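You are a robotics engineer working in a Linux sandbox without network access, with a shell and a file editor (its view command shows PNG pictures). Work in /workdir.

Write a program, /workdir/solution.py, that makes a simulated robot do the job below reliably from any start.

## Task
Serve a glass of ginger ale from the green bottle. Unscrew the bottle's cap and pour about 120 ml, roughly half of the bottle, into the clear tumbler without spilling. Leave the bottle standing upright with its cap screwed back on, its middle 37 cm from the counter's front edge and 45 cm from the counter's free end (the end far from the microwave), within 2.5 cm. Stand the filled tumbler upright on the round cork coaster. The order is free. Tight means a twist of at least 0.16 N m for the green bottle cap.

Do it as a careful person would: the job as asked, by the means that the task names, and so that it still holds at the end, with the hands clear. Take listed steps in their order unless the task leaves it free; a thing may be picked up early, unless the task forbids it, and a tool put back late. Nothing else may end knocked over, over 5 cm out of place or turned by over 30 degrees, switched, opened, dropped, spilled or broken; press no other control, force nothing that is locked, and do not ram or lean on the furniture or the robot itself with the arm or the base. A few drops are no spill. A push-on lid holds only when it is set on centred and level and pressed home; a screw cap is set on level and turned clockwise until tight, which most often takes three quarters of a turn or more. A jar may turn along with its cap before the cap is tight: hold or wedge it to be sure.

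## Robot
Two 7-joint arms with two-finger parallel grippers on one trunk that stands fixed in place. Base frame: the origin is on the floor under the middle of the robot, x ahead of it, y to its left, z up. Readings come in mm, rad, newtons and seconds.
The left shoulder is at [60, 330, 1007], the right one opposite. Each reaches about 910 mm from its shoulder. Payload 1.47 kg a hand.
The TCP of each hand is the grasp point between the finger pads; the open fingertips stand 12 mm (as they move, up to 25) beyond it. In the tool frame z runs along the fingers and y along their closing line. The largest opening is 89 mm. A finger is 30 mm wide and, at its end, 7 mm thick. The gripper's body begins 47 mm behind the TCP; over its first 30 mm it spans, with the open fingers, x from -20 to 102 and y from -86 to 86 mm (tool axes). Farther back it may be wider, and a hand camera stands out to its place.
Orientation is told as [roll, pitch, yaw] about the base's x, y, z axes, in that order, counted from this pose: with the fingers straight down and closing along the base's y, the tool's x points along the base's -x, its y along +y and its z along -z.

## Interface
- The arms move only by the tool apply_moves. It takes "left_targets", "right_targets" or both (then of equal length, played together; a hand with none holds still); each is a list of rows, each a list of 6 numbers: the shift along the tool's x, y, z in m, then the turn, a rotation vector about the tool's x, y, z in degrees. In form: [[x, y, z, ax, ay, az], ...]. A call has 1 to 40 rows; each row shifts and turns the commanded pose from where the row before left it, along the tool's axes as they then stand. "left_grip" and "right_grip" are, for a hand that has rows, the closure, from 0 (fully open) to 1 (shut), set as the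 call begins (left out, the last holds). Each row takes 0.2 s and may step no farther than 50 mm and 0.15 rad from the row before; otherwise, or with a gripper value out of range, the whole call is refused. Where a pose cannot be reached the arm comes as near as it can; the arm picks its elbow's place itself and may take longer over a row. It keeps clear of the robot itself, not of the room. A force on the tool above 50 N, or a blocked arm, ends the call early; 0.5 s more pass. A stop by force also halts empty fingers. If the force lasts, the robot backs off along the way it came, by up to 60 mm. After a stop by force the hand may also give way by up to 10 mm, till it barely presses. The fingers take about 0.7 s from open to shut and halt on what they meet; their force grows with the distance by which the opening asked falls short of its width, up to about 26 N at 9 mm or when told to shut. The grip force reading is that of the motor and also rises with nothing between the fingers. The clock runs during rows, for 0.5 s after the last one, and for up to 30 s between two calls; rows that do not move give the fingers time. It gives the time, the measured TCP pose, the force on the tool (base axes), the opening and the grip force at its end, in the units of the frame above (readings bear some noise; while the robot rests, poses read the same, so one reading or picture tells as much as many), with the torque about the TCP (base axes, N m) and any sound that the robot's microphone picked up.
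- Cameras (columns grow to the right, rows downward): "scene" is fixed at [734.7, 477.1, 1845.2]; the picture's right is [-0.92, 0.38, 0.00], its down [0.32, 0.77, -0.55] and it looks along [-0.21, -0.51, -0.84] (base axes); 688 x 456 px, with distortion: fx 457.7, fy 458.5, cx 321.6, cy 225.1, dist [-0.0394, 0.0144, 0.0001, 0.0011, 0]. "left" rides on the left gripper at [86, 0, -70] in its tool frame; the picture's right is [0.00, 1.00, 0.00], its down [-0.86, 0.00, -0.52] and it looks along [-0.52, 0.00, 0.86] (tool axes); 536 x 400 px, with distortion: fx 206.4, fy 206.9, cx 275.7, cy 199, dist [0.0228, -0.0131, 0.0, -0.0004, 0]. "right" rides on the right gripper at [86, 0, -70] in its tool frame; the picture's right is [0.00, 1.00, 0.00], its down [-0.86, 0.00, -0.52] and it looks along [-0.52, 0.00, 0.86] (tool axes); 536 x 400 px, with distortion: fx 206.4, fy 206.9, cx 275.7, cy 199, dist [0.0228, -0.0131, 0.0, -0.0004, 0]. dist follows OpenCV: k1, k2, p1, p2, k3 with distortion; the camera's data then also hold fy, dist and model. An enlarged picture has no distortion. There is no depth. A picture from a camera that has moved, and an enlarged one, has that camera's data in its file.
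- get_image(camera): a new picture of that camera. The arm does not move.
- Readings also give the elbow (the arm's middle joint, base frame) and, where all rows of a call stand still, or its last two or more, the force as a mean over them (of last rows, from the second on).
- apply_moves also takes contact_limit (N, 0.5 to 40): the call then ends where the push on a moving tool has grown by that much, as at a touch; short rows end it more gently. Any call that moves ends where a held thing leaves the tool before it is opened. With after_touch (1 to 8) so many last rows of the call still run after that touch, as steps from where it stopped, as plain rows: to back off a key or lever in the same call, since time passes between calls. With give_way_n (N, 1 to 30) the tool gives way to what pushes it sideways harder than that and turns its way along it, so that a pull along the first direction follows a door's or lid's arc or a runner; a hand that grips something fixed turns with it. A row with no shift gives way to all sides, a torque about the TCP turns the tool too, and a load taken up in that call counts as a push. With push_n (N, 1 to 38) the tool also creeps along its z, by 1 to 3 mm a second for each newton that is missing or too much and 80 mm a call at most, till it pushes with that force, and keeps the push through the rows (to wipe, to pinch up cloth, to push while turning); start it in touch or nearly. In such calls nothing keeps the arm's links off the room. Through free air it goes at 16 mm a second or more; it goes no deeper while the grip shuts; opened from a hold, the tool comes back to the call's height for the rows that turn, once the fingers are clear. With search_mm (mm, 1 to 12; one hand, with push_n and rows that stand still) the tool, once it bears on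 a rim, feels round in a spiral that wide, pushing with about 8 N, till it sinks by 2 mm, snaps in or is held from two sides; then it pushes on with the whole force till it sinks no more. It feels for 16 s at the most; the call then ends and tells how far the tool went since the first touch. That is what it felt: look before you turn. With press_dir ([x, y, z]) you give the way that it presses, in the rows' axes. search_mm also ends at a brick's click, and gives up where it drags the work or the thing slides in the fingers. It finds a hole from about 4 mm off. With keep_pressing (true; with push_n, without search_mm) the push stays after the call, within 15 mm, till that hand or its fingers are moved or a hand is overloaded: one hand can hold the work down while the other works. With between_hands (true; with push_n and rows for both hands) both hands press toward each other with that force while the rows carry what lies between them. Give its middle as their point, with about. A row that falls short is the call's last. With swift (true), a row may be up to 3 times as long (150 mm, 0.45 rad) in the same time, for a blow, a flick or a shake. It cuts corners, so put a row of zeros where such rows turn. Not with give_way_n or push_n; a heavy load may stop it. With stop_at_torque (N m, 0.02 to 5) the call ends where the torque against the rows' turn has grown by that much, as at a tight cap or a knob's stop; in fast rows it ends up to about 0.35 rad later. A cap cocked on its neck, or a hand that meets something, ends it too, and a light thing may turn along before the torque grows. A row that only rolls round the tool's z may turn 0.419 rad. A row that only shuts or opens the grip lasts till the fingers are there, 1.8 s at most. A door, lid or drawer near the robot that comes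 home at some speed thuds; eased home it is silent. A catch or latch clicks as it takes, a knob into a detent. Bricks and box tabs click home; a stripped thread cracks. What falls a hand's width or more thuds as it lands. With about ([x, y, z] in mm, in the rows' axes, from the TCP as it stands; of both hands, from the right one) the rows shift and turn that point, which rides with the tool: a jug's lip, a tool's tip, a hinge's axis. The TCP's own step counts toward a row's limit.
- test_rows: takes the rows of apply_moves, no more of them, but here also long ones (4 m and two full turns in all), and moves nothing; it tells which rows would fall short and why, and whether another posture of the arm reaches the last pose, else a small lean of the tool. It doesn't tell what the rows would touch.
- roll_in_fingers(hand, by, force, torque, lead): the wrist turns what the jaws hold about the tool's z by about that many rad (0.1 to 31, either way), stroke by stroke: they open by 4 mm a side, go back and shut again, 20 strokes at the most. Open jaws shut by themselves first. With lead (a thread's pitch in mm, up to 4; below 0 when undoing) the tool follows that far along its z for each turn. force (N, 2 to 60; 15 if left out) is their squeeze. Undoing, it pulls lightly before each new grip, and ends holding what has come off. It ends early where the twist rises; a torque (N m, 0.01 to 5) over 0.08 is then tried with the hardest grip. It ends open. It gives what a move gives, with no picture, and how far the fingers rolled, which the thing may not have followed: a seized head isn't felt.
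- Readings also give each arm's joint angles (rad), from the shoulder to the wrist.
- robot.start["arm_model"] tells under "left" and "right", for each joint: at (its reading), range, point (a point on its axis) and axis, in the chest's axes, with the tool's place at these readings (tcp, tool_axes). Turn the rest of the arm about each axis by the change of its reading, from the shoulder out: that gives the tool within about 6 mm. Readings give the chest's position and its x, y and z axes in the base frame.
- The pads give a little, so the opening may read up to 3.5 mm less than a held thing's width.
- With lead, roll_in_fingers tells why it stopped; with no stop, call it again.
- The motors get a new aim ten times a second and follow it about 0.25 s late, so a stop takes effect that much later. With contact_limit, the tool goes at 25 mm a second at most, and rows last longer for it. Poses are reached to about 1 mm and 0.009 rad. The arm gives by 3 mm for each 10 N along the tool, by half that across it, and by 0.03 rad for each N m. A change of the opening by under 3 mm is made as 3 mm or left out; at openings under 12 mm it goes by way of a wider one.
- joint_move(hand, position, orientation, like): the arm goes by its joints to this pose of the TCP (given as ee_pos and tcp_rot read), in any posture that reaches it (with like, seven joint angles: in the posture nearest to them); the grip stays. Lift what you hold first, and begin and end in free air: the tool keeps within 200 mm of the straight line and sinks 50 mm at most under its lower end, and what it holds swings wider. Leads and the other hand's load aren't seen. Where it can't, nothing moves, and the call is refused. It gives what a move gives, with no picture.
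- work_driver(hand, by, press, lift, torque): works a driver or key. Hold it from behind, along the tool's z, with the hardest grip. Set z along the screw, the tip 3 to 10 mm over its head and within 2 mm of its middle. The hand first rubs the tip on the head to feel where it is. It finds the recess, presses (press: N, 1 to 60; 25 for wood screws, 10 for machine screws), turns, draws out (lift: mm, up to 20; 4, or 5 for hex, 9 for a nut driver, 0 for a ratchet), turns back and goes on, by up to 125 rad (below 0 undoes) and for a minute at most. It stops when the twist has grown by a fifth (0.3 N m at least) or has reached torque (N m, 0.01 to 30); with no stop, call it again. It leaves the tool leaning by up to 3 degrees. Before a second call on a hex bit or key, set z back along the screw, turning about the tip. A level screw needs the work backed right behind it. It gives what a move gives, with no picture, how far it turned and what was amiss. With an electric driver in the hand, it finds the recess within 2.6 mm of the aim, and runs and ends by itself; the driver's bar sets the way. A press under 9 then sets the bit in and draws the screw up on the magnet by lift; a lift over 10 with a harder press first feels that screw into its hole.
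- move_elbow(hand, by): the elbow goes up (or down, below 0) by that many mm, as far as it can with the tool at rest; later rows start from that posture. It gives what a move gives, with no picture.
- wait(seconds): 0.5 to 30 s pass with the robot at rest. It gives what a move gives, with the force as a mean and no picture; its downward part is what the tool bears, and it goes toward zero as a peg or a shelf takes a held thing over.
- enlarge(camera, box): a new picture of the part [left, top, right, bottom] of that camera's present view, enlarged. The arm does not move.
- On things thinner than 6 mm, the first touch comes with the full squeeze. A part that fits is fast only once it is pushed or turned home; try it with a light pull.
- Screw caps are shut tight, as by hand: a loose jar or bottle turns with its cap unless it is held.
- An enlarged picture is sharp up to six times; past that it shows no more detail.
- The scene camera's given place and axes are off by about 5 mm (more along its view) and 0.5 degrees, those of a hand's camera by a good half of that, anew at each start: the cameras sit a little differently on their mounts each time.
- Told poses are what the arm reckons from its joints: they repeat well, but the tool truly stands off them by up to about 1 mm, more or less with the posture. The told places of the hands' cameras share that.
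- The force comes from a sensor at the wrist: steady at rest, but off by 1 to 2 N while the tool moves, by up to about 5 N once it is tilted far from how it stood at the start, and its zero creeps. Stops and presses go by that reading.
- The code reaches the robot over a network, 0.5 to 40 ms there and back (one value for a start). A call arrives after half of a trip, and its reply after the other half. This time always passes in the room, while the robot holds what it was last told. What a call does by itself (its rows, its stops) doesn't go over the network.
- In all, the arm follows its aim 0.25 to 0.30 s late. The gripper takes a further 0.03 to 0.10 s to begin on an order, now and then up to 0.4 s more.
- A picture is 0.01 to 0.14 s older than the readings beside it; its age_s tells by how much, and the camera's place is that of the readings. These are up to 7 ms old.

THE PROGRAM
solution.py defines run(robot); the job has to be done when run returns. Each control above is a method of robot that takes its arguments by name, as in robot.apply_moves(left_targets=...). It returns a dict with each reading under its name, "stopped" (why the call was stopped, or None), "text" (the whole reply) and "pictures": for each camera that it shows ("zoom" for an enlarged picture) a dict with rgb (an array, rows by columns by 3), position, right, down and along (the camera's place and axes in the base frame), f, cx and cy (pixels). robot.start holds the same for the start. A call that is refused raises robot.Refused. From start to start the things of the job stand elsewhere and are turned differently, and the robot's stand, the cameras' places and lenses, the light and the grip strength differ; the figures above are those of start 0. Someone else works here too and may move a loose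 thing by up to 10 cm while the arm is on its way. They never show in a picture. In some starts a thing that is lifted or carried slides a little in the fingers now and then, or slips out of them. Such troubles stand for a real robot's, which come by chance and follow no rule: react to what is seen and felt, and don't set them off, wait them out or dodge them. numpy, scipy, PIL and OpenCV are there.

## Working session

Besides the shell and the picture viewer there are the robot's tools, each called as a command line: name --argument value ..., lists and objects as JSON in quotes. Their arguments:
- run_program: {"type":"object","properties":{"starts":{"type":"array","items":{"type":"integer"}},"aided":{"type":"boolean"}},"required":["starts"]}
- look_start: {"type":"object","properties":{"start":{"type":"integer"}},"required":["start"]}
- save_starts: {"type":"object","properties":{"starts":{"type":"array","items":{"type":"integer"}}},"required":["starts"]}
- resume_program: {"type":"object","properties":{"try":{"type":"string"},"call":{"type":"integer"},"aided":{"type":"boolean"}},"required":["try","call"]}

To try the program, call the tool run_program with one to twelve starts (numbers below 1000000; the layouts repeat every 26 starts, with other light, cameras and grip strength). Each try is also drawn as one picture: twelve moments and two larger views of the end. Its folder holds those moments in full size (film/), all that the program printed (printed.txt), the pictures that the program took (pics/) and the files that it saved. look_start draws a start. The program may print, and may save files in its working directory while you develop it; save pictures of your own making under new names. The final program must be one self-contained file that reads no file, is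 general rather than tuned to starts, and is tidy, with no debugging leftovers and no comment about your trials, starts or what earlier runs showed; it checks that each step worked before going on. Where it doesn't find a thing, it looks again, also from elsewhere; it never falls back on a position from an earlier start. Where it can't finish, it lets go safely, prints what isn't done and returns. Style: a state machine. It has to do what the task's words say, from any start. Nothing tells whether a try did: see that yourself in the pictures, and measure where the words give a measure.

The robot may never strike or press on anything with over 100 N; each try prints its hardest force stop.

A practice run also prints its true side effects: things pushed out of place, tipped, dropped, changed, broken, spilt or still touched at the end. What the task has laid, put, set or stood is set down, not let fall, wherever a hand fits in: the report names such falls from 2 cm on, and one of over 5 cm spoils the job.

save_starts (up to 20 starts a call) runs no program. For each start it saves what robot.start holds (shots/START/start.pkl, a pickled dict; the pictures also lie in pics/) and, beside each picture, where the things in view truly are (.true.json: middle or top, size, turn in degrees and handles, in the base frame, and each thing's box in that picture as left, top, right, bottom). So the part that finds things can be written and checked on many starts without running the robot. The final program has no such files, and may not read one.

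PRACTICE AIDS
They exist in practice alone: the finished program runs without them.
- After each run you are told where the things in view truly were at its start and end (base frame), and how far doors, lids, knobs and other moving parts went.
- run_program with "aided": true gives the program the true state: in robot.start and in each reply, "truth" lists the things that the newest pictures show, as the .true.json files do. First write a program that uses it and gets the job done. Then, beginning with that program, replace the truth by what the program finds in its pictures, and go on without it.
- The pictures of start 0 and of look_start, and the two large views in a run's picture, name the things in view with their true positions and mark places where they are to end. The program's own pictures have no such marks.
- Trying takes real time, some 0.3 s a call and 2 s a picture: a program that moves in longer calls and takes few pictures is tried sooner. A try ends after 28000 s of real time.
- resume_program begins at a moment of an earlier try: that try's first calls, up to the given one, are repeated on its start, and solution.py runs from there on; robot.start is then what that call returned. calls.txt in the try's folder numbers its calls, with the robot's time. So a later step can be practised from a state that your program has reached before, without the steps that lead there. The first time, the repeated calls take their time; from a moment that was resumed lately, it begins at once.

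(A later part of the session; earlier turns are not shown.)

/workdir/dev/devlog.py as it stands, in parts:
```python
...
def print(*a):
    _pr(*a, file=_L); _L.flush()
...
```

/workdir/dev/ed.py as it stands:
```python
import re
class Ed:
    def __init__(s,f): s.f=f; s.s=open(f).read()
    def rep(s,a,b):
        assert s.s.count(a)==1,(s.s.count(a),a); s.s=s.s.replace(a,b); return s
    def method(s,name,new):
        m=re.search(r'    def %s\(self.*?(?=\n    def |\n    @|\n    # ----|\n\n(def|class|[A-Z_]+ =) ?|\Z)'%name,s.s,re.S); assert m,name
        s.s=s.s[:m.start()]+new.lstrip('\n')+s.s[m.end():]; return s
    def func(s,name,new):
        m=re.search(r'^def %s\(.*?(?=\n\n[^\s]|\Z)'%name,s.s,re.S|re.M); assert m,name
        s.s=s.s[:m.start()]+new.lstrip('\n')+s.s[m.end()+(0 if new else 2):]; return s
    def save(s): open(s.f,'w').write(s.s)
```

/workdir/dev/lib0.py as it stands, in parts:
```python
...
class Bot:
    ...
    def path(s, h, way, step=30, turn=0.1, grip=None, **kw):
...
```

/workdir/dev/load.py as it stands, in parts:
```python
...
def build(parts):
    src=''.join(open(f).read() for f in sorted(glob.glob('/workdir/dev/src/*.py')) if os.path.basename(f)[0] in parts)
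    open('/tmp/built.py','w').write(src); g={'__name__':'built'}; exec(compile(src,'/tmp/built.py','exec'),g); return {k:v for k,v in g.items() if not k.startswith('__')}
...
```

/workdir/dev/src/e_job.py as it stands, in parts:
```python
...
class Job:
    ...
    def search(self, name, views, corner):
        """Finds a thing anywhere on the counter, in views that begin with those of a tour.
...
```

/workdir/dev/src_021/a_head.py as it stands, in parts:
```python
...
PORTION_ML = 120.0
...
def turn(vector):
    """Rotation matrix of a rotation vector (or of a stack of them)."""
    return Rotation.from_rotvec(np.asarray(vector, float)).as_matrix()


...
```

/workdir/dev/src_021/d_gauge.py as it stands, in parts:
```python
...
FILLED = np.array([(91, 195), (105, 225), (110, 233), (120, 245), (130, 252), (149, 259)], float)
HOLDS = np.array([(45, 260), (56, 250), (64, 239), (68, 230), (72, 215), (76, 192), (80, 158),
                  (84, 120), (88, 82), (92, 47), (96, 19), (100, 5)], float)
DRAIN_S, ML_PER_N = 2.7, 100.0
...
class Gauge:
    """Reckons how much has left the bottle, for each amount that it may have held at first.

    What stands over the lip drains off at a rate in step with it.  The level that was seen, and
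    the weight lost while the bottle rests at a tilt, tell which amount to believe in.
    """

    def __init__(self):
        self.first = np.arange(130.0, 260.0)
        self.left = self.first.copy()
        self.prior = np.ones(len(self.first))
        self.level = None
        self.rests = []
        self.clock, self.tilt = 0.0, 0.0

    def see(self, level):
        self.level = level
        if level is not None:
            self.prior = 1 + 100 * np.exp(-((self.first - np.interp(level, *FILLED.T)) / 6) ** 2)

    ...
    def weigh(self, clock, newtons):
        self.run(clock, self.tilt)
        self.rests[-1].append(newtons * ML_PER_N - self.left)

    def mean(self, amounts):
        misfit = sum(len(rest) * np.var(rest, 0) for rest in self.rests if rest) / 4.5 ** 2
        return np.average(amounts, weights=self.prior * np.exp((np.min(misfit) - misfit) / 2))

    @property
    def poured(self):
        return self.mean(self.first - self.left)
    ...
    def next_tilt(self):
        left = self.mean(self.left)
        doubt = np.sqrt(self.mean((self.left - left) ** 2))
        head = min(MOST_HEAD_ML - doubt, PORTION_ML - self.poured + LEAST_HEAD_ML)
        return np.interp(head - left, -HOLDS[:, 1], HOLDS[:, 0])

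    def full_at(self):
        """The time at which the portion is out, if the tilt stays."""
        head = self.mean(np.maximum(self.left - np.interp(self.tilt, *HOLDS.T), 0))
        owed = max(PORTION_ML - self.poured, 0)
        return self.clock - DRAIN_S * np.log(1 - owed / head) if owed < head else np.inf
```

View /workdir/my/a.png

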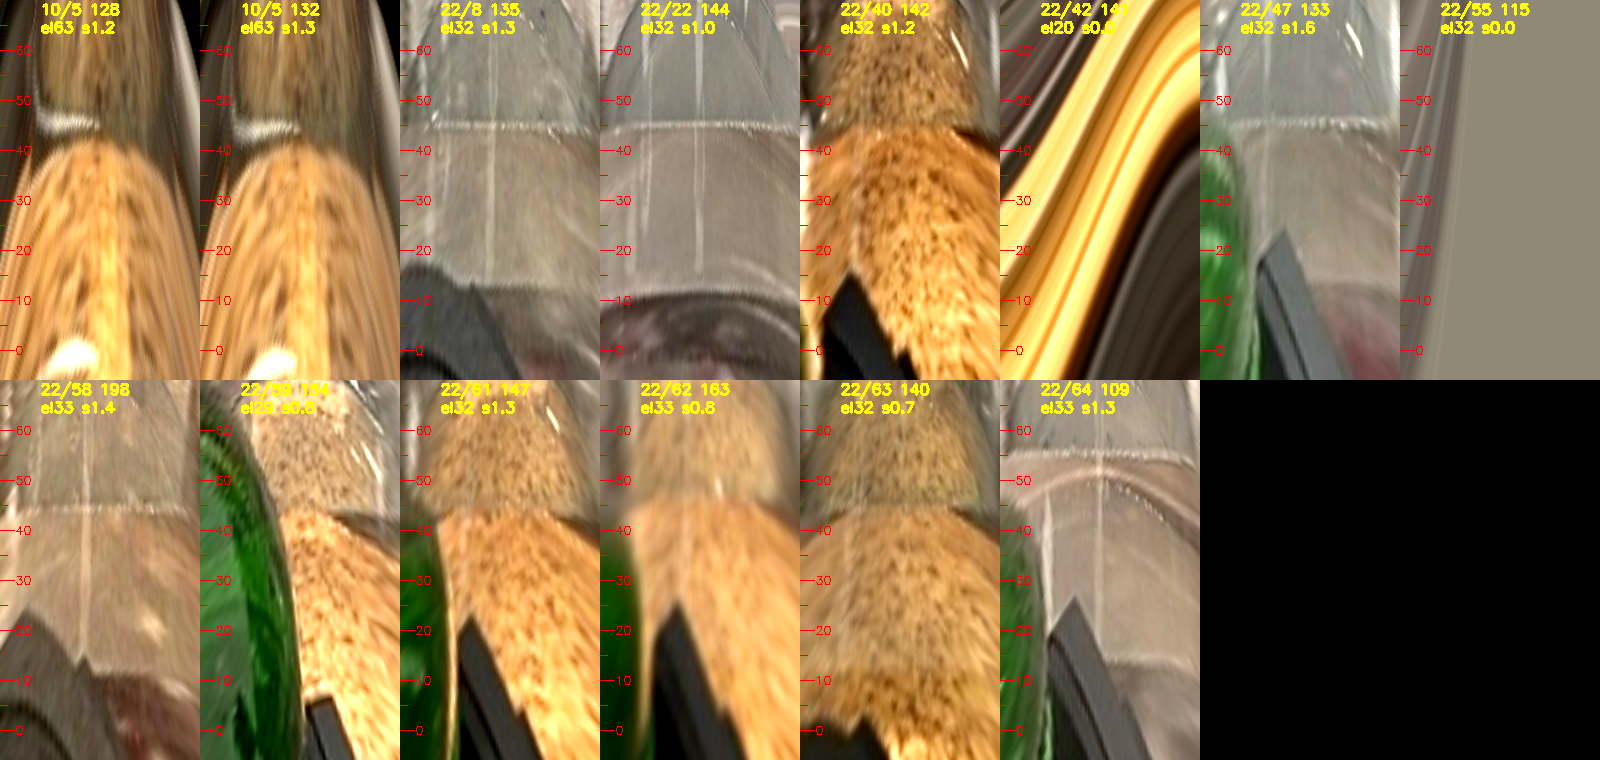

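```bash
cd /workdir/dev; sed -n '140,192p' ../runs/022_start64/log.txt | cut -c1-230; for f in ../runs/02[02]*/log.txt ../runs/019*/log.txt; do echo $(basename $(dirname $f)) $(grep weigh $f | awk '{printf "%s:%s ", $3,$5}'); done
```

```text
#76 t=205.4 (2s) enlarge {'camera': 'right', 'box': [261, 195, 536, 400]}  
      find tumbler 1 [([566.3, 137.5, 924.9], 2.03), ([566.3, 137.5, 924.9], 2.02), ([571.7, 119.4, 924.9], 0.54), ([589.0, 142.2, 924.9], 0.51)]
#77 t=205.4 (2s) get_image {'camera': 'right'}  
      neck_shift (array([ 0.12, -1.82, -0.45]), np.float64(0.4755659337554659))
#78 t=207.7 (5s) apply_moves {'right_targets': 6, 'contact_limit': 1.8} | r p[472.6, 146.8, 1026.2] w52.5 F[-0.1, -0.5, -3.2] T[0.15, -0.01, -0.02] q[0.09, 0.29, 0.55, 2.07, 1.93, 0.97, -1.68]  ["right joints allow a turn about th
      truth green bottle [ 486.  144. 1037.] {'yaw': -35.0, 'tilt': 45, 'foot_top_z': [960.0, 1114.0]}
#79 t=207.7 (2s) enlarge {'camera': 'right', 'box': [0, 0, 536, 400]}  
      find tumbler 1 [([566.8, 136.3, 924.9], 2.13), ([566.8, 136.3, 924.9], 2.13), ([579.6, 154.8, 924.9], 0.29), ([547.6, 160.7, 924.9], 0.27)]
#80 t=207.7 (3s) get_image {'camera': 'right'}  
      neck_shift (array([-0.96, -1.82,  0.11]), np.float64(0.5551049896385721))
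#81 t=209.1 (4s) apply_moves {'right_targets': 2} | r p[467.0, 149.5, 1022.8] w52.5 F[0.0, -0.8, -3.4] T[0.18, -0.01, 0.01] q[0.08, 0.3, 0.56, 2.08, 1.94, 0.98, -1.52]  ["right joints allow a turn about the tool's z of: [4.538, -1
      truth green bottle [ 483.  147. 1031.] {'yaw': -40.0, 'tilt': 55, 'foot_top_z': [961.0, 1102.0]}
#82 t=210.3 (9s) apply_moves {'right_targets': 3} | r p[462.0, 149.1, 1034.2] w52.5 F[0.2, -0.5, -3.4] T[0.18, -0.01, 0.04] q[0.05, 0.28, 0.59, 2.09, 1.95, 1.01, -1.14]  ["right joints allow a turn about the tool's z of: [4.189, -
      truth green bottle [ 480.  146. 1038.] {'yaw': -66.0, 'tilt': 77, 'foot_top_z': [988.0, 1088.0]}
#83 t=211.3 (13s) wait {'seconds': 0.5} | l p[350.4, 519.1, 1214.9] w88.7 F[-0.26, -0.01, 0.2] T[0.02, -0.05, 0.0] q[0.24, -0.4, -0.56, 1.63, -0.22, 1.86, 0.18] | r p[462.4, 149.1, 1034.9] w52.5 F[0.35, -0.56, -3.39] T[0.23, -0.02
      weigh tilt 77.1 N 3.39 poured 11.0 V0 222.0 full_at inf
#84 t=212.3 (15s) wait {'seconds': 0.5} | l p[350.4, 519.1, 1214.9] w88.7 F[-0.28, -0.01, 0.2] T[-0.01, -0.04, 0.0] q[0.24, -0.4, -0.56, 1.63, -0.22, 1.86, 0.18] | r p[462.4, 149.0, 1034.9] w52.5 F[0.48, -0.61, -3.47] T[0.22, -0.0
      weigh tilt 77.1 N 3.47 poured 9.8 V0 191.1 full_at inf
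#85 t=213.3 (16s) wait {'seconds': 0.5} | l p[350.4, 519.1, 1214.9] w88.7 F[-0.29, 0.0, 0.22] T[0.02, -0.06, 0.0] q[0.24, -0.4, -0.56, 1.63, -0.22, 1.86, 0.18] | r p[462.4, 149.0, 1034.9] w52.5 F[0.47, -0.62, -3.42] T[0.22, -0.02,
      weigh tilt 77.1 N 3.42 poured 4.8 V0 172.0 full_at inf
#86 t=214.1 (15s) apply_moves {'right_targets': 1} | r p[463.4, 150.0, 1039.6] w52.5 F[0.4, -0.3, -3.2] T[0.21, -0.01, 0.05] q[0.05, 0.28, 0.59, 2.09, 1.94, 1.01, -1.03]  ["right joints allow a turn about the tool's z of: [4.189, 
      truth green bottle [ 482.  147. 1041.] {'yaw': -79.0, 'tilt': 83, 'foot_top_z': [998.0, 1085.0]}
#87 t=215.1 (17s) wait {'seconds': 0.5} | l p[350.4, 519.1, 1214.9] w88.7 F[-0.28, 0.0, 0.21] T[0.0, -0.04, -0.01] q[0.24, -0.4, -0.56, 1.63, -0.22, 1.86, 0.18] | r p[463.5, 149.9, 1039.6] w52.5 F[0.35, -0.32, -3.01] T[0.22, -0.01
      weigh tilt 82.6 N 3.01 poured 14.3 V0 172.0 full_at inf
#88 t=216.1 (24s) wait {'seconds': 0.5} | l p[350.4, 519.2, 1214.9] w88.7 F[-0.28, -0.01, 0.22] T[0.0, -0.05, -0.01] q[0.24, -0.4, -0.56, 1.63, -0.22, 1.86, 0.18] | r p[463.5, 149.9, 1039.6] w52.5 F[0.37, -0.34, -2.89] T[0.18, -0.
      weigh tilt 82.6 N 2.89 poured 28.1 V0 182.5 full_at inf
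#89 t=217.1 (27s) wait {'seconds': 0.5} | l p[350.4, 519.1, 1214.9] w88.7 F[-0.27, -0.03, 0.23] T[0.01, -0.06, 0.0] q[0.24, -0.4, -0.56, 1.63, -0.22, 1.86, 0.18] | r p[463.5, 149.9, 1039.6] w52.5 F[0.38, -0.33, -2.82] T[0.2, -0.01
      weigh tilt 82.6 N 2.82 poured 38.8 V0 188.4 full_at inf
#90 t=217.8 (13s) apply_moves {'right_targets': 1} | r p[464.1, 149.0, 1044.3] w52.5 F[0.4, -0.7, -2.7] T[0.2, 0.0, 0.06] q[0.04, 0.27, 0.59, 2.08, 1.94, 1.02, -0.96]  ["right joints allow a turn about the tool's z of: [4.014, -2.
      truth green bottle [ 482.  146. 1045.] {'yaw': -88.0, 'tilt': 87, 'foot_top_z': [1006.0, 1084.0]}
#91 t=218.8 (23s) wait {'seconds': 0.5} | l p[350.4, 519.1, 1214.9] w88.7 F[-0.28, -0.01, 0.26] T[0.0, -0.04, 0.0] q[0.24, -0.4, -0.56, 1.63, -0.22, 1.86, 0.18] | r p[464.3, 148.9, 1044.3] w52.5 F[0.44, -0.65, -2.6] T[0.2, -0.01, 
      weigh tilt 86.2 N 2.60 poured 55.6 V0 188.4 full_at inf
#92 t=219.9 (25s) wait {'seconds': 0.5} | l p[350.4, 519.1, 1214.9] w88.7 F[-0.28, 0.0, 0.25] T[0.02, -0.07, 0.0] q[0.24, -0.4, -0.56, 1.63, -0.22, 1.85, 0.18] | r p[464.3, 148.9, 1044.3] w52.5 F[0.44, -0.64, -2.52] T[0.18, -0.01,
      weigh tilt 86.2 N 2.52 poured 65.9 V0 187.2 full_at inf
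#93 t=220.9 (20s) wait {'seconds': 0.5} | l p[350.4, 519.1, 1214.9] w88.7 F[-0.29, 0.0, 0.24] T[0.01, -0.05, 0.0] q[0.24, -0.4, -0.56, 1.63, -0.22, 1.86, 0.18] | r p[464.3, 148.9, 1044.3] w52.5 F[0.44, -0.64, -2.43] T[0.19, -0.01,
      weigh tilt 86.2 N 2.43 poured 73.1 V0 187.6 full_at inf
#94 t=221.6 (19s) apply_moves {'right_targets': 1} | r p[465.9, 148.9, 1048.6] w52.5 F[0.4, -0.5, -2.6] T[0.22, -0.01, 0.05] q[0.04, 0.27, 0.6, 2.08, 1.94, 1.02, -0.88]  ["right joints allow a turn about the tool's z of: [4.014, -
      truth green bottle [ 484.  146. 1048.] {'yaw': -99.0, 'tilt': 91, 'foot_top_z': [1013.0, 1084.0]}
#95 t=222.6 (40s) wait {'seconds': 0.5} | l p[350.4, 519.1, 1215.0] w88.7 F[-0.31, -0.01, 0.24] T[0.01, -0.03, 0.0] q[0.24, -0.4, -0.56, 1.63, -0.22, 1.85, 0.18] | r p[465.8, 148.9, 1048.1] w52.5 F[0.31, -0.52, -2.59] T[0.24, -0.0
      weigh tilt 90.5 N 2.59 poured 90.9 V0 187.6 full_at 226.4
#96 t=223.6 (34s) wait {'seconds': 0.5} | l p[350.4, 519.1, 1214.9] w88.7 F[-0.31, -0.02, 0.25] T[0.03, -0.04, 0.0] q[0.24, -0.4, -0.56, 1.63, -0.22, 1.86, 0.18] | r p[465.8, 148.9, 1048.2] w52.5 F[0.32, -0.51, -2.44] T[0.22, -0.0
      weigh tilt 90.5 N 2.44 poured 102.5 V0 187.9 full_at 226.3
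#97 t=224.6 (26s) wait {'seconds': 0.5} | l p[350.4, 519.1, 1215.0] w88.7 F[-0.29, 0.0, 0.24] T[0.02, -0.04, -0.01] q[0.24, -0.4, -0.56, 1.63, -0.22, 1.86, 0.18] | r p[465.8, 148.9, 1048.2] w52.5 F[0.33, -0.51, -2.37] T[0.23, -0.0
      weigh tilt 90.5 N 2.37 poured 110.5 V0 188.0 full_at 226.2
#98 t=225.4 (18s) apply_moves {'right_targets': 1} | r p[465.6, 148.8, 1050.4] w52.5 F[0.4, -0.8, -2.0] T[0.18, 0.0, 0.07] q[0.04, 0.27, 0.6, 2.08, 1.94, 1.02, -0.86]  ["right joints allow a turn about the tool's z of: [3.84, -2.0
      truth green bottle [ 484.  146. 1050.] {'yaw': -102.0, 'tilt': 92, 'foot_top_z': [1013.0, 1087.0]}
#99 t=227.1 (32s) apply_moves {'right_targets': 6} | r p[471.7, 148.6, 1025.3] w52.5 F[0.7, -0.7, -1.7] T[0.17, -0.02, 0.11] q[0.1, 0.28, 0.54, 2.07, 1.94, 0.96, -1.68]  ["right joints allow a turn about the tool's z of: [4.712, -
      truth green bottle [ 485.  146. 1036.] {'yaw': -35.0, 'tilt': 45, 'foot_top_z': [959.0, 1113.0]}
#100 t=228.9 (8s) apply_moves {'right_targets': 6, 'contact_limit': 2.5} | r p[454.9, 149.9, 1012.0] w52.5 F[0.5, -0.5, -2.1] T[0.2, -0.02, 0.07] q[0.17, 0.24, 0.51, 2.15, 2.06, 0.92, -2.53]  ["right joints allow a turn about the 
      truth green bottle [ 458.  149. 1027.] {'yaw': -27.0, 'tilt': 1, 'foot_top_z': [952.0, 1102.0]}
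poured 120.4 level 105.25 V0 188.0
===== put_back
#101 t=230.0 (2s) wait {'seconds': 0.5} | l p[350.4, 519.1, 1215.0] w88.7 F[-0.16, -0.17, 0.33] T[0.02, -0.04, -0.01] q[0.24, -0.4, -0.56, 1.63, -0.22, 1.86, 0.18] | r p[454.6, 150.2, 1011.8] w52.5 F[0.27, -0.46, -2.14] T[0.2, -0.
020_start22 77.5:2.09 77.5:2.00 77.5:1.93 81.7:1.97 81.7:1.86 81.7:1.80 85.7:1.69 85.7:1.61 85.7:1.52
020_start24 77.0:1.23 77.0:1.15 77.0:1.11 81.4:0.87 81.4:0.76 81.4:0.67 85.4:0.63 85.4:0.51 85.4:0.46
020_start40
020_start42 73.5:5.07 73.5:5.00 73.5:4.98 78.2:4.97 78.2:4.91 78.2:4.86 82.6:4.68 82.6:4.58 82.6:4.52 85.6:4.38
020_start46 77.3:2.22 77.3:2.13 77.3:2.07 81.4:1.93 81.4:1.84 81.4:1.77 85.3:1.61 85.3:1.53 85.3:1.47
020_start47 77.2:2.58 77.2:2.49 77.2:2.45 81.4:2.11 81.4:2.04 81.4:2.00 85.4:1.93 85.4:1.84 85.4:1.78 87.5:1.64
020_start48 76.8:2.86 76.8:2.79 76.8:2.74 81.8:2.38 81.8:2.30 81.8:2.28 85.1:1.94 85.1:1.86 85.1:1.79 88.4:2.10
020_start49 77.0:1.77 77.0:1.70 77.0:1.69 81.0:1.54 81.0:1.45 81.0:1.41 85.3:1.00 85.3:0.91 85.3:0.84 87.7:0.75
020_start52 77.2:2.35 77.2:2.27 77.2:2.26 81.3:2.34 81.3:2.21 81.3:2.14 85.2:2.35 85.2:2.26 85.2:2.23 87.7:1.86
020_start53 76.7:2.04 76.7:1.98 76.7:1.92 81.5:1.54 81.5:1.44 81.5:1.39 85.0:1.45 85.0:1.36 85.0:1.33 87.8:0.71
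020_start54 77.2:1.37 77.2:1.29 77.2:1.24 81.3:0.97 81.3:0.89 81.3:0.83 85.4:0.75 85.4:0.64 85.4:0.57
020_start55 77.1:4.30 77.1:4.20 77.1:4.16 81.6:3.26 81.6:3.17 81.6:3.09 85.6:3.31 85.6:3.22 85.6:3.17
022_start22 77.3:2.18 77.3:2.12 77.3:2.05 81.2:2.07 81.2:1.97 81.2:1.93 85.3:1.63 85.3:1.53 85.3:1.47 88.1:1.35
022_start40 76.7:1.55 76.7:1.49 76.7:1.45 81.2:1.20 81.2:1.09 81.2:1.04 85.3:0.67 85.3:0.55 85.3:0.50 87.4:0.73
022_start42 77.2:4.99 77.2:4.88 77.2:4.85 81.8:4.81 81.8:4.70 81.8:4.64 85.4:4.37 85.4:4.25 85.4:4.19 87.4:4.14
022_start47 76.8:2.56 76.8:2.46 76.8:2.42 81.2:2.16 81.2:2.06 81.2:2.00 85.3:1.85 85.3:1.75 85.3:1.69
022_start55 76.8:3.78 76.8:3.71 76.8:3.67 81.3:3.44 81.3:3.31 81.3:3.25 85.3:3.01 85.3:2.94 85.3:2.87 87.6:2.94
022_start58 77.1:1.18 77.1:1.09 77.1:1.04 81.4:0.87 81.4:0.76 81.4:0.71 85.2:0.49 85.2:0.39 85.2:0.34
022_start59 76.9:2.07 76.9:2.02 76.9:1.99 81.0:1.74 81.0:1.61 81.0:1.57 84.9:1.39 84.9:1.26 84.9:1.21 87.6:1.20
022_start61 77.2:1.22 77.2:1.14 77.2:1.11 81.1:0.85 81.1:0.78 81.1:0.73 85.4:0.64 85.4:0.55 85.4:0.47
022_start62 77.1:3.72 77.1:3.69 77.1:3.63 80.9:3.43 80.9:3.34 80.9:3.27 85.3:2.75 85.3:2.63 85.3:2.57 87.4:2.67
022_start63 77.0:4.90 77.0:4.79 77.0:4.77 81.1:4.68 81.1:4.56 81.1:4.50 85.3:4.42 85.3:4.31 85.3:4.26 87.4:4.09
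022_start64 77.1:3.39 77.1:3.47 77.1:3.42 82.6:3.01 82.6:2.89 82.6:2.82 86.2:2.60 86.2:2.52 86.2:2.43 90.5:2.59 90.5:2.44 90.5:2.37
022_start8 77.2:4.14 77.2:4.04 77.2:3.99 81.5:3.90 81.5:3.80 81.5:3.75 85.6:3.19 85.6:3.13 85.6:3.07
019_start18 76.9:7.53 76.9:7.43 76.9:7.38 81.5:7.34 81.5:7.27 81.5:7.21 85.5:7.18 85.5:7.08 85.5:7.01
019_start19 77.2:2.43 77.2:2.35 77.2:2.30 81.1:2.06 81.1:1.98 81.1:1.94 85.2:1.82 85.2:1.73 85.2:1.67 87.8:1.43
019_start20 77.2:1.93 77.2:1.87 77.2:1.81 81.3:1.68 81.3:1.57 81.3:1.51 85.3:1.39 85.3:1.29 85.3:1.23
019_start21 76.7:1.17 76.7:1.06 76.7:1.01 81.5:0.83 81.5:0.72 81.5:0.68 85.2:0.54 85.2:0.44 85.2:0.36 87.3:0.28
019_start22 77.3:2.33 77.3:2.21 77.3:2.17 81.5:1.83 81.5:1.74 81.5:1.65 85.7:1.57 85.7:1.49 85.7:1.45
019_start23 77.2:1.12 77.2:1.03 77.2:0.94 81.8:0.75 81.8:0.68 81.8:0.65 85.8:0.53 85.8:0.42 85.8:0.40
019_start24 76.6:1.35 76.6:1.29 76.6:1.26 81.0:1.36 81.0:1.29 81.0:1.25 84.9:0.71 84.9:0.59 84.9:0.53 87.8:0.49
019_start25 76.8:1.12 76.8:1.01 76.8:0.95 81.5:0.70 81.5:0.60 81.5:0.58 85.5:0.24 85.5:0.18 85.5:0.13
019_start41 76.8:1.72 76.8:1.64 76.8:1.61 80.9:1.63 80.9:1.53 80.9:1.52 85.1:0.87 85.1:0.78 85.1:0.72 87.8:1.00
019_start43 77.2:-1.84 77.2:-1.94 77.2:-2.00 81.5:-2.07 81.5:-2.17 81.5:-2.24 85.4:-2.54 85.4:-2.65 85.4:-2.72
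019_start44 77.1:1.71 77.1:1.61 77.1:1.56 81.6:1.54 81.6:1.43 81.6:1.38 85.4:1.03 85.4:0.93 85.4:0.84
019_start45 77.0:2.31 77.0:2.24 77.0:2.23 81.0:2.17 81.0:2.08 81.0:2.03 85.3:1.98 85.3:1.87 85.3:1.83 87.8:1.60
```

```bash
cd /workdir/dev; cat > /tmp/e.py <<'E'
import sys; sys.path.insert(0,'/workdir/dev')
from ed import Ed
e=Ed('src/d_gauge.py')
e.rep('''        self.prior = np.ones(len(self.first))
''','''        self.prior = np.exp(-((self.first - 2 * PORTION_ML) / 55) ** 2)
''')
e.rep('''            self.prior = 1 + 100 * np.exp(''','''            self.prior *= 1 + 300 * np.exp(''')
e.method('mean','''    def mean(self, amounts):
        """What to expect of these amounts.  A rest with a stray reading in it counts for little."""
        fits = [np.exp(-0.5 * len(rest) * np.var(rest, 0) / 3.5 ** 2) + 0.05
                for rest in self.rests if rest]
        return np.average(amounts, weights=self.prior * np.prod(fits, 0))
''')
e.rep('''    What stands over the lip drains off at a rate in step with it.  The level that was seen, and
    the weight lost while the bottle rests at a tilt, tell which amount to believe in.
''','''    What stands over the lip drains off at a rate in step with it.  The portion is roughly half of
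    the bottle; the level that was seen, and the weight lost while the bottle rests at a tilt,
    tell which amount to believe in.
''')
e.save()
E
python3 /tmp/e.py; cat > t_gauge.py <<'E'
from load import *
import re
G=build('abcd'); globals().update(G)
old={}; exec(open('src/a_head.py').read()+open('src_021/d_gauge.py').read(),old)
def replay(f,Ga,see):
    g=Ga(); L=open(f).read(); 
    if '===== pour' not in L or 'weigh' not in L: return None
    lv=re.search(r'poured \S+ level (\S+)',L); 
    if see and lv and lv[1]!='None': g.see(float(lv[1]))
    pend=None;t=0
    for l in L[L.index('===== pour'):].split('\n'):
        m=re.match(r"#\d+ t=(\S+) \S+ (\w+) (?:\{'right_targets': (\d+))?",l)
        if m:
            t=float(m[1])
            if m[2]=='apply_moves' and m[3]: pend=(t-.25-.2*int(m[3]),t-.25)
        m=re.match(r'\s+weigh tilt (\S+) N (\S+)',l)
        if m:
            if pend:
                if not g.rests: g.turn(pend[0]-2,pend[0]-1,55)
                g.turn(*pend,float(m[1])); pend=None
            g.weigh(t-.5,float(m[2]))
    return g.mean(g.first)
R=np.array([[replay(f,Ga,s) for Ga in (old['Gauge'],Gauge) for s in (1,0)] for f in sorted(glob.glob('../runs/01[5-9]*/log.txt')+glob.glob('../runs/02*/log.txt')) if 'weigh' in open(f).read()],float)
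print('old seen, old unseen, new seen, new unseen',len(R)); print(np.percentile(R,[0,5,50,95,100],axis=0))
def sim(Ga,V0,level,rng,pout):
    g=Ga(); g.see(level); left=V0; tau=DRAIN_S*rng.uniform(.9,1.1); off=rng.normal(0,.4); clock=0; tilt=55; worst=0
    def run(dt,to):
        nonlocal left,clock,tilt,worst
        for a in np.linspace(tilt,to,20):
            h=max(left-np.interp(a+off,*HOLDS.T),0); worst=max(worst,h); left-=h*(1-np.exp(-dt/20/tau))
        clock+=dt; tilt=to
    g.turn(-1,0,55); served=False
    while not served and g.tilt<98:
        to=max(g.next_tilt(),g.tilt+1); n=int(np.radians(to-tilt)/.145)+1
        run(.3,tilt); s=clock; run(.2*n,to); g.turn(s,clock,to); run(.25,to); z=rng.normal(0,.3)
        for k in range(3):
            if g.full_at()<clock+1.3: break
            run(.5,to); w=left/100+z+rng.normal(0,.015)+(rng.random()<pout)*rng.normal(0,.2); run(.5,to); g.weigh(clock-.5,w)
        served=g.full_at()<clock+1.3
    run(max(min(g.full_at()-clock,2),.25),tilt); run(.8,60)
    return V0-left,worst
rng=np.random.default_rng(0)
for V0 in (180,200,225,245):
  for name,lv in (('seen',np.interp(V0,FILLED[:,1],FILLED[:,0]) if V0>196 else None),('unseen',None),('wrong',118. if V0<235 else 97.)):
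    for pout in (0,.05):
        print(V0,name,pout,*['| %s head %.0f'%(np.percentile(r[:,0],[1,50,99]).round(),r[:,1].max()) for Ga in (old['Gauge'],Gauge) for r in [np.array([sim(Ga,V0,lv,rng,pout) for _ in range(60)])]])
E
time python3 t_gauge.py
```

```text
old seen, old unseen, new seen, new unseen 51
[[187.7  178.62 210.24 200.64]
 [218.58 196.33 222.19 207.5 ]
 [223.94 213.54 224.45 217.95]
 [225.77 223.91 226.09 226.51]
 [243.7  235.36 244.76 235.19]]
180 seen 0 | [112. 121. 131.] head 55 | [100. 108. 121.] head 49
180 seen 0.05 | [ 89. 121. 162.] head 62 | [ 87. 109. 120.] head 51
180 unseen 0 | [112. 121. 130.] head 54 | [ 98. 110. 120.] head 49
180 unseen 0.05 | [ 68. 123. 132.] head 60 | [ 85. 109. 121.] head 49
180 wrong 0 | [ 82. 106. 129.] head 51 | [64. 73. 86.] head 48
180 wrong 0.05 | [ 58. 108. 151.] head 56 | [56. 70. 88.] head 48
200 seen 0 | [112. 120. 128.] head 51 | [113. 120. 127.] head 54
200 seen 0.05 | [ 87. 121. 144.] head 56 | [112. 119. 127.] head 52
200 unseen 0 | [108. 122. 134.] head 51 | [106. 115. 125.] head 50
200 unseen 0.05 | [ 78. 122. 183.] head 63 | [ 90. 115. 127.] head 50
200 wrong 0 | [ 85.  99. 115.] head 50 | [75. 84. 92.] head 48
200 wrong 0.05 | [ 76.  99. 149.] head 67 | [73. 83. 96.] head 47
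225 seen 0 | [113. 120. 128.] head 51 | [113. 120. 128.] head 56
225 seen 0.05 | [112. 121. 189.] head 69 | [112. 120. 129.] head 56
225 unseen 0 | [114. 121. 132.] head 54 | [109. 119. 132.] head 50
225 unseen 0.05 | [ 99. 120. 174.] head 61 | [110. 119. 132.] head 49
225 wrong 0 | [100. 106. 112.] head 49 | [ 96. 105. 114.] head 49
225 wrong 0.05 | [102. 107. 153.] head 73 | [ 98. 105. 112.] head 49
245 seen 0 | [113. 120. 129.] head 51 | [113. 121. 128.] head 52
245 seen 0.05 | [113. 121. 144.] head 77 | [111. 121. 127.] head 52
245 unseen 0 | [119. 126. 134.] head 70 | [119. 125. 134.] head 56
245 unseen 0.05 | [114. 126. 198.] head 72 | [119. 125. 139.] head 54
245 wrong 0 | [137. 148. 155.] head 84 | [142. 151. 158.] head 89
245 wrong 0.05 | [119. 147. 159.] head 83 | [145. 152. 158.] head 89
real	1m11.424s
user	1m11.392s
sys	0m0.154s
```

```bash
cd /workdir/dev; grep -v "^#.* wait" ../runs/022_start58/log.txt | sed -n '1,2p;20,140p' | grep -v "truth coaster" | cut -c1-210
```

```text
===== survey
#1 t=2.9 (6s) joint_move {'hand': 'left', 'like': [0.62, -0.33, -0.3, 1.61, -0.1, 1.84, -1.26]} | l p[400.4, 259.3, 1220.1] w88.8 F[-0.2, 0.5, -0.1] T[-0.07, -0.04, 0.0] q[0.6, -0.33, -0.28, 1.61, -0.09, 1.84, 
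      find coaster 11 [([442.0, -32.9, 926.3], 1.17)]
      find tumbler 11 [([537.0, -204.8, 926.3], 1.53), ([468.8, 38.3, 926.3], 0.09), ([469.2, -81.3, 926.3], 0.01), ([722.3, 42.0, 926.3], -0.08)]
#14 t=30.1 (29s) apply_moves {'left_targets': 4, 'right_targets': 4} | l p[599.6, 239.3, 1179.7] w88.8 F[0.5, -0.3, 1.4] T[0.04, 0.19, 0.03] q[0.38, -0.26, -0.15, 2.01, -0.29, 0.68, 0.37] | r p[599.5, -239.5, 1
#15 t=32.0 (5s) apply_moves {'left_targets': 6, 'right_targets': 6} | l p[480.2, 220.3, 1190.2] w88.8 F[0.4, -0.3, -0.3] T[0.04, 0.04, 0.0] q[0.42, -0.07, -0.15, 1.47, -0.01, 1.74, 0.26] | r p[479.7, -220.5, 11
#16 t=32.0 (3s) enlarge {'camera': 'right', 'box': [162, 22, 348, 161]}  
      find tumbler 1 [([536.3, -204.3, 926.3], 2.18), ([536.3, -204.3, 926.3], 2.18), ([555.7, -205.3, 926.3], 0.27), ([515.7, -228.8, 926.3], 0.23)]
   corner [ 384.  -545.   926.3] {'left': array([-1.37,  2.87, -4.27, -0.  ,  0.  ,  0.  ]), 'right': array([ 4.44,  2.39,  1.5 , -0.  , -0.  ,  0.  ]), 'scene': array([-0.08,  3.47, -2.2 , -0.  ,  0.  ,  0.01]
===== decide
   errand ('tumbler', array([610., 120., 926.]), namespace(hand='left', grip=Grip(height=74.0, pitch=30, width=78.5, cost=0.6666666666666666), first=np.float64(-78.28526366845261), last=np.float64(-80.892143791
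   serving None 
   resting None
===== transfer
#17 t=41.8 (21s) joint_move {'hand': 'right', 'like': [0.27, -0.41, -0.58, 1.63, -0.23, 1.86, 0.19]} | r p[350.9, -519.1, 1215.2] w88.8 F[-0.1, -0.2, 0.0] T[0.02, -0.01, 0.0] q[0.24, -0.4, -0.56, 1.63, -0.22, 1
#18 t=44.3 (6s) joint_move {'hand': 'left', 'like': [-0.4, 0.24, 1.18, 1.79, 0.81, 0.52, -1.26]} | l p[522.0, -136.1, 1151.5] w88.8 F[0.4, 2.1, -1.2] T[-0.31, 0.01, -0.1] q[-0.39, 0.24, 1.17, 1.79, 0.82, 0.53, 
#19 t=44.3 (3s) enlarge {'camera': 'left', 'box': [205, 185, 347, 290]}  
      find tumbler 1 [([536.6, -202.3, 926.3], 2.54), ([536.6, -202.3, 926.3], 2.54), ([556.3, -219.1, 926.3], 0.19), ([520.0, -182.0, 926.3], 0.16)]
#20 t=45.9 (4s) apply_moves {'left_targets': 3} | l p[522.9, -135.2, 1040.0] w88.8 F[0.4, 2.2, -1.2] T[-0.3, -0.02, -0.11] q[-0.36, 0.44, 1.22, 1.96, 0.94, 0.26, -1.56]  ["left joints allow a turn about the too
#21 t=45.9 (2s) enlarge {'camera': 'left', 'box': [169, 122, 385, 283]}  
      find tumbler 1 [([536.8, -201.5, 926.3], 2.5), ([536.8, -201.5, 926.3], 2.5), ([550.6, -217.1, 926.3], 0.34), ([508.8, -228.6, 926.3], 0.31)]
#22 t=49.8 (9s) apply_moves {'left_targets': 8, 'contact_limit': 4.0} | l p[535.9, -201.0, 999.9] w88.8 F[0.5, 1.8, -0.6] T[-0.22, 0.02, -0.12] q[-0.01, 0.63, 0.99, 1.78, 0.78, 0.15, -1.46]  ["left joints allow
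#23 t=49.8 (3s) enlarge {'camera': 'left', 'box': [107, 146, 446, 400]}  
      find tumbler 1 [([537.4, -202.5, 926.3], 1.95), ([537.4, -202.5, 926.3], 1.95), ([564.1, -227.6, 926.3], 0.24), ([522.3, -230.7, 926.3], 0.18)]
#25 t=52.6 (4s) apply_moves {'left_targets': 1, 'left_grip': 1.0} | l p[536.3, -200.5, 1000.8] w78.5 F[1.74, 1.74, 0.79] T[-0.24, 0.06, -0.19] q[-0.01, 0.63, 0.99, 1.78, 0.78, 0.15, -1.47]  ["left joints allow 
#26 t=52.6 (3s) enlarge {'camera': 'scene', 'box': [307, 332, 493, 456]}  
      find bottle 1 [([683.4, -415.4, 926.3], 1.97)]
#27 t=52.6 (2s) enlarge {'camera': 'right', 'box': [2, 176, 91, 243]}  
      find coaster 1 [([421.4, -29.6, 926.3], 0.19)]
#28 t=52.6 (2s) enlarge {'camera': 'right', 'box': [0, 129, 186, 269]}  
      find coaster 1 [([439.0, -30.0, 926.3], 1.35)]
#30 t=55.5 (5s) apply_moves {'left_targets': 3, 'contact_limit': 9.0} | l p[536.6, -201.9, 1025.0] w78.5 F[0.2, 2.3, -4.0] T[-0.32, -0.02, -0.1] q[0.0, 0.57, 0.96, 1.76, 0.76, 0.2, -1.4]  ["left joints allow a 
      truth tumbler [ 538. -208.  995.] {'yaw': 45.0, 'tilt': 0, 'foot_top_z': [949.0, 1041.0]}
#32 t=59.9 (12s) apply_moves {'left_targets': 17, 'contact_limit': 1.8} | l p[550.8, -141.8, 1026.5] w79.2 F[0.7, 2.2, -0.8] T[-0.28, 0.03, -0.14] q[-0.24, 0.52, 1.08, 1.86, 0.83, 0.29, -1.52] STOP stopped in r
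      truth tumbler [ 552. -147.  971.] {'yaw': 48.0, 'tilt': 0, 'foot_top_z': [925.0, 1017.0]}
  -- regrip
#34 t=62.0 (4s) apply_moves {'left_targets': 10, 'contact_limit': 3.5} | l p[550.8, -141.8, 1026.7] w78.0 F[0.6, 1.9, -0.2] T[-0.38, -0.03, -0.09] q[-0.24, 0.53, 1.09, 1.86, 0.84, 0.29, -1.52] STOP stopped in r
#36 t=63.9 (4s) apply_moves {'left_targets': 1, 'left_grip': 0.0} | l p[550.8, -141.8, 1026.7] w88.3 F[0.39, 2.07, -1.13] T[-0.29, 0.02, -0.13] q[-0.24, 0.53, 1.09, 1.86, 0.84, 0.29, -1.52]  ["left joints allow
#37 t=63.9 (2s) enlarge {'camera': 'left', 'box': [126, 174, 428, 400]}  
      find tumbler 1 [([548.6, -144.8, 926.3], 1.76), ([548.6, -144.8, 926.3], 1.76), ([575.5, -151.2, 926.3], 0.43), ([530.5, -150.8, 926.3], 0.38)]
#38 t=66.0 (6s) apply_moves {'left_targets': 6, 'contact_limit': 4.0} | l p[547.8, -145.4, 1000.0] w88.3 F[0.6, 2.2, -1.3] T[-0.33, 0.01, -0.13] q[-0.24, 0.59, 1.11, 1.88, 0.85, 0.22, -1.58]  ["left joints allo
#40 t=68.5 (6s) apply_moves {'left_targets': 1, 'left_grip': 1.0} | l p[548.4, -144.8, 1000.8] w77.5 F[0.54, 2.01, -0.97] T[-0.24, 0.01, -0.11] q[-0.24, 0.59, 1.11, 1.88, 0.85, 0.22, -1.58]  ["left joints allow
      truth tumbler [ 549. -149.  971.] {'yaw': 48.0, 'tilt': 0, 'foot_top_z': [925.0, 1017.0]}
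#41 t=70.1 (7s) apply_moves {'left_targets': 3, 'contact_limit': 9.0} | l p[549.1, -145.5, 1026.1] w77.5 F[0.7, 2.1, -3.9] T[-0.3, 0.01, -0.15] q[-0.23, 0.53, 1.09, 1.86, 0.83, 0.28, -1.51]  ["left joints allow
      truth tumbler [ 550. -149.  996.] {'yaw': 48.0, 'tilt': 0, 'foot_top_z': [950.0, 1042.0]}
#43 t=75.9 (15s) apply_moves {'left_targets': 11, 'contact_limit': 1.8} | l p[572.0, -41.5, 1026.4] w77.5 F[0.8, 1.6, -3.7] T[-0.27, 0.04, -0.15] q[-0.6, 0.46, 1.22, 1.96, 0.9, 0.49, -1.67]  ["left joints allow
      truth tumbler [573. -45. 997.] {'yaw': 47.0, 'tilt': 0, 'foot_top_z': [950.0, 1043.0]}
#45 t=84.1 (23s) apply_moves {'left_targets': 17, 'contact_limit': 1.8} | l p[610.7, 121.2, 1026.9] w77.5 F[0.3, 1.6, -3.6] T[-0.22, 0.01, -0.07] q[-0.95, 0.44, 1.18, 1.92, 0.81, 0.85, -1.79]  ["left joints all
      truth tumbler [611. 118. 997.] {'yaw': 46.0, 'tilt': 1, 'foot_top_z': [950.0, 1044.0]}
#47 t=87.6 (7s) apply_moves {'left_targets': 10, 'contact_limit': 3.5} | l p[609.5, 119.8, 1001.1] w77.5 F[0.2, 1.7, -1.4] T[-0.27, 0.06, -0.08] q[-0.92, 0.48, 1.16, 1.96, 0.81, 0.8, -1.83] STOP stopped in row 
      truth tumbler [610. 116. 971.] {'yaw': 46.0, 'tilt': 0, 'foot_top_z': [925.0, 1018.0]}
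#49 t=89.5 (3s) apply_moves {'left_targets': 1, 'left_grip': 0.0} | l p[609.6, 119.8, 1001.1] w88.8 F[0.46, 1.71, -1.17] T[-0.27, 0.04, -0.15] q[-0.92, 0.48, 1.16, 1.96, 0.81, 0.8, -1.83]  ["left joints allow a
#50 t=90.7 (5s) apply_moves {'left_targets': 3} | l p[597.6, 188.0, 1041.3] w88.8 F[0.5, 1.5, -0.9] T[-0.22, 0.01, -0.12] q[-1.14, 0.37, 1.2, 1.94, 0.83, 1.03, -1.84]  ["left joints allow a turn about the tool'
#51 t=90.7 (2s) enlarge {'camera': 'left', 'box': [169, 121, 384, 282]}  
      find tumbler 1 [([609.5, 120.1, 926.0], 2.6), ([609.5, 120.1, 926.0], 2.6), ([611.3, 101.7, 926.0], 0.39), ([625.0, 136.0, 926.0], 0.33)]
#52 t=92.1 (3s) apply_moves {'left_targets': 3} | l p[598.2, 188.6, 1151.0] w88.8 F[0.2, 2.8, -1.4] T[-0.38, -0.03, -0.07] q[-1.21, 0.25, 1.25, 1.73, 0.85, 1.24, -1.66]  ["left joints allow a turn about the too
===== decide
   errand ('tumbler', array([610., 120., 926.]), namespace(hand='left', grip=Grip(height=74.0, pitch=30, width=78.5, cost=0.6666666666666666), first=np.float64(-78.28526366845261), last=np.float64(-80.892143791
   serving None 
   resting None
===== prepare
   errand ('bottle', array([490.,  60., 926.]), namespace(hand='right', grip=Grip(height=155.0, pitch=65.0, width=30.0, cost=6.0), first=np.float64(-37.75791550611448), last=np.float64(-17.77876079421882), via=
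   serving namespace(hand='right', grip=Grip(height=61.0, pitch=5.0, width=52.0, cost=0.0), station=array([490.,  60., 926.]), first=np.float64(82.22123920578119), yaw=np.float64(84.0), posture=array([-0.15, -0
   resting None
===== transfer
#53 t=99.0 (18s) joint_move {'hand': 'left', 'like': [0.27, -0.41, -0.58, 1.63, -0.23, 1.86, 0.19]} | l p[349.5, 520.2, 1215.4] w88.8 F[0.0, -0.2, 0.2] T[0.03, 0.01, 0.0] q[0.24, -0.41, -0.56, 1.63, -0.22, 1.85
#54 t=101.3 (8s) joint_move {'hand': 'right', 'like': [0.34, 0.17, -0.4, 1.46, -0.2, 1.18, 0.66]} | r p[656.7, -395.4, 1154.4] w88.8 F[-0.4, 0.0, -0.3] T[-0.02, -0.09, 0.03] q[0.31, 0.17, -0.38, 1.45, -0.19, 1.
#55 t=101.3 (2s) enlarge {'camera': 'right', 'box': [187, 128, 351, 251]}  
      find bottle 1 [([681.8, -414.2, 926.3], 1.13)]
#56 t=103.0 (4s) apply_moves {'right_targets': 1} | r p[655.0, -392.0, 1153.1] w88.8 F[0.0, -0.2, -0.2] T[0.01, -0.02, 0.01] q[0.32, 0.16, -0.38, 1.47, -0.21, 1.17, 0.67]  ["right joints allow a turn about the 
#57 t=103.0 (2s) enlarge {'camera': 'right', 'box': [188, 126, 354, 250]}  
      find bottle 1 [([682.5, -414.5, 926.3], 0.91)]
#58 t=103.0 (2s) enlarge {'camera': 'right', 'box': [34, 0, 505, 352]}  
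      find bottle 1 [([686.3, -414.2, 926.3], 0.93)]
  !! #58 transfer TROUBLE the bottle does not show where it stood
transfer: the bottle does not show where it stood
===== recover
#59 t=103.0 (2s) enlarge {'camera': 'right', 'box': [188, 126, 354, 250]}  
      find bottle 1 [([682.5, -414.4, 926.3], 0.91)]
#60 t=103.0 (2s) enlarge {'camera': 'scene', 'box': [305, 331, 493, 456]}  
      find bottle 1 [([683.5, -415.5, 926.3], 1.96)]
#61 t=103.0 (3s) enlarge {'camera': 'left', 'box': [446, 188, 536, 254]}  
      find coaster 1 [([441.2, -28.2, 926.3], 1.6)]
#62 t=106.3 (6s) joint_move {'hand': 'left', 'like': [0.63, -0.49, -0.35, 1.77, -0.17, 1.84, -1.3]} | l p[369.3, 309.9, 1205.1] w88.8 F[0.5, 0.0, -0.2] T[0.01, 0.08, 0.01] q[0.62, -0.49, -0.35, 1.77, -0.17, 1.8
#63 t=109.3 (8s) joint_move {'hand': 'right', 'like': [0.63, -0.49, -0.35, 1.77, -0.17, 1.84, -1.3]} | r p[369.8, -310.6, 1205.5] w88.8 F[0.3, -0.1, 0.0] T[0.02, 0.05, 0.01] q[0.62, -0.49, -0.34, 1.77, -0.17, 1
#64 t=109.3 (2s) get_image {'camera': 'left'}  
#65 t=109.3 (2s) get_image {'camera': 'right'}  
#66 t=112.3 (7s) apply_moves {'left_targets': 11, 'right_targets': 11} | l p[450.9, 269.7, 1175.0] w88.8 F[0.5, 0.2, 0.0] T[-0.03, 0.07, 0.0] q[0.35, -0.22, -0.17, 1.66, -0.03, 1.7, 0.19] | r p[450.5, -269.5, 1
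#67 t=112.3 (3s) get_image {'camera': 'left'}  
#68 t=112.3 (1s) get_image {'camera': 'right'}  
#69 t=114.3 (5s) apply_moves {'left_targets': 6, 'right_targets': 6} | l p[569.2, 290.7, 1165.6] w88.8 F[0.5, -0.4, 0.9] T[0.05, 0.15, 0.03] q[0.28, -0.39, -0.16, 2.17, -0.23, 0.63, 0.25] | r p[569.4, -290.0, 1
#70 t=114.3 (2s) get_image {'camera': 'left'}  
#71 t=114.3 (2s) get_image {'camera': 'right'}  
#72 t=115.7 (4s) apply_moves {'left_targets': 4, 'right_targets': 4} | l p[561.2, 469.5, 1175.9] w88.8 F[0.1, -0.5, 1.8] T[0.03, 0.19, 0.06] q[0.23, -0.4, -0.45, 2.12, -0.19, 0.65, 0.02] | r p[560.9, -470.5, 11
#73 t=115.7 (2s) get_image {'camera': 'left'}  
#74 t=115.7 (2s) get_image {'camera': 'right'}  
      find tumbler 8 [([609.0, 118.2, 926.3], 2.45), ([464.2, -97.0, 926.3], 0.33), ([464.5, 48.0, 926.3], 0.2), ([725.5, 49.2, 926.3], 0.08)]
#75 t=120.3 (11s) apply_moves {'left_targets': 4, 'right_targets': 4} | l p[570.2, 289.8, 1164.0] w88.8 F[0.5, -0.6, 1.9] T[0.07, 0.24, 0.05] q[0.28, -0.39, -0.15, 2.17, -0.24, 0.63, 0.26] | r p[570.8, -288.9, 
#76 t=120.3 (4s) enlarge {'camera': 'left', 'box': [333, 167, 474, 273]}  
      find tumbler 1 [([609.0, 117.0, 926.3], 2.62), ([609.0, 117.0, 926.3], 2.62), ([590.7, 120.4, 926.3], 0.42), ([581.5, 92.4, 926.3], 0.31)]
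===== decide
   errand ('bottle', array([490.,  60., 926.]), namespace(hand='right', grip=Grip(height=155.0, pitch=65.0, width=30.0, cost=6.0), first=np.float64(-37.75791550611448), last=np.float64(-17.77876079421882), via=
   serving namespace(hand='right', grip=Grip(height=61.0, pitch=5.0, width=52.0, cost=0.0), station=array([490.,  60., 926.]), first=np.float64(82.22123920578119), yaw=np.float64(84.0), posture=array([-0.15, -0
   resting None
===== prepare
   errand ('bottle', array([490.,  60., 926.]), namespace(hand='right', grip=Grip(height=155.0, pitch=65.0, width=30.0, cost=6.0), first=np.float64(-37.79902542803788), last=np.float64(-17.77876079421882), via=
   serving namespace(hand='right', grip=Grip(height=61.0, pitch=5.0, width=52.0, cost=0.0), station=array([490.,  60., 926.]), first=np.float64(82.22123920578119), yaw=np.float64(84.0), posture=array([-0.15, -0
   resting None
===== transfer
#77 t=126.5 (19s) joint_move {'hand': 'left', 'like': [0.27, -0.41, -0.58, 1.63, -0.23, 1.86, 0.19]} | l p[350.4, 520.3, 1214.3] w88.8 F[0.8, 0.1, -0.4] T[-0.03, 0.1, 0.0] q[0.23, -0.4, -0.56, 1.63, -0.22, 1.85
#78 t=128.0 (6s) joint_move {'hand': 'right', 'like': [0.34, 0.17, -0.4, 1.45, -0.2, 1.18, 0.65]} | r p[656.5, -395.0, 1153.2] w88.8 F[-0.5, -0.3, -0.8] T[0.03, -0.08, 0.04] q[0.26, 0.16, -0.31, 1.46, -0.22, 1.
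#79 t=128.0 (4s) enlarge {'camera': 'right', 'box': [186, 127, 352, 251]}  
      find bottle 1 [([682.0, -413.7, 926.3], 1.1)]
#80 t=128.9 (2s) apply_moves {'right_targets': 1} | r p[656.1, -392.8, 1155.0] w88.8 F[-0.1, -0.2, -0.6] T[0.01, -0.04, 0.02] q[0.26, 0.16, -0.3, 1.46, -0.22, 1.18, 0.67]  ["right joints allow a turn about the 
#81 t=128.9 (2s) enlarge {'camera': 'right', 'box': [189, 128, 353, 251]}  
      find bottle 1 [([682.4, -414.4, 926.3], 0.93)]
#82 t=128.9 (2s) enlarge {'camera': 'right', 'box': [35, 0, 505, 351]}  
      find bottle 1 [([685.9, -414.1, 926.3], 0.95)]
  !! #82 transfer TROUBLE the bottle does not show where it stood
transfer: the bottle does not show where it stood
===== recover
#83 t=128.9 (2s) enlarge {'camera': 'right', 'box': [189, 128, 353, 251]}  
      find bottle 1 [([686.9, -414.7, 926.3], 0.91)]
```

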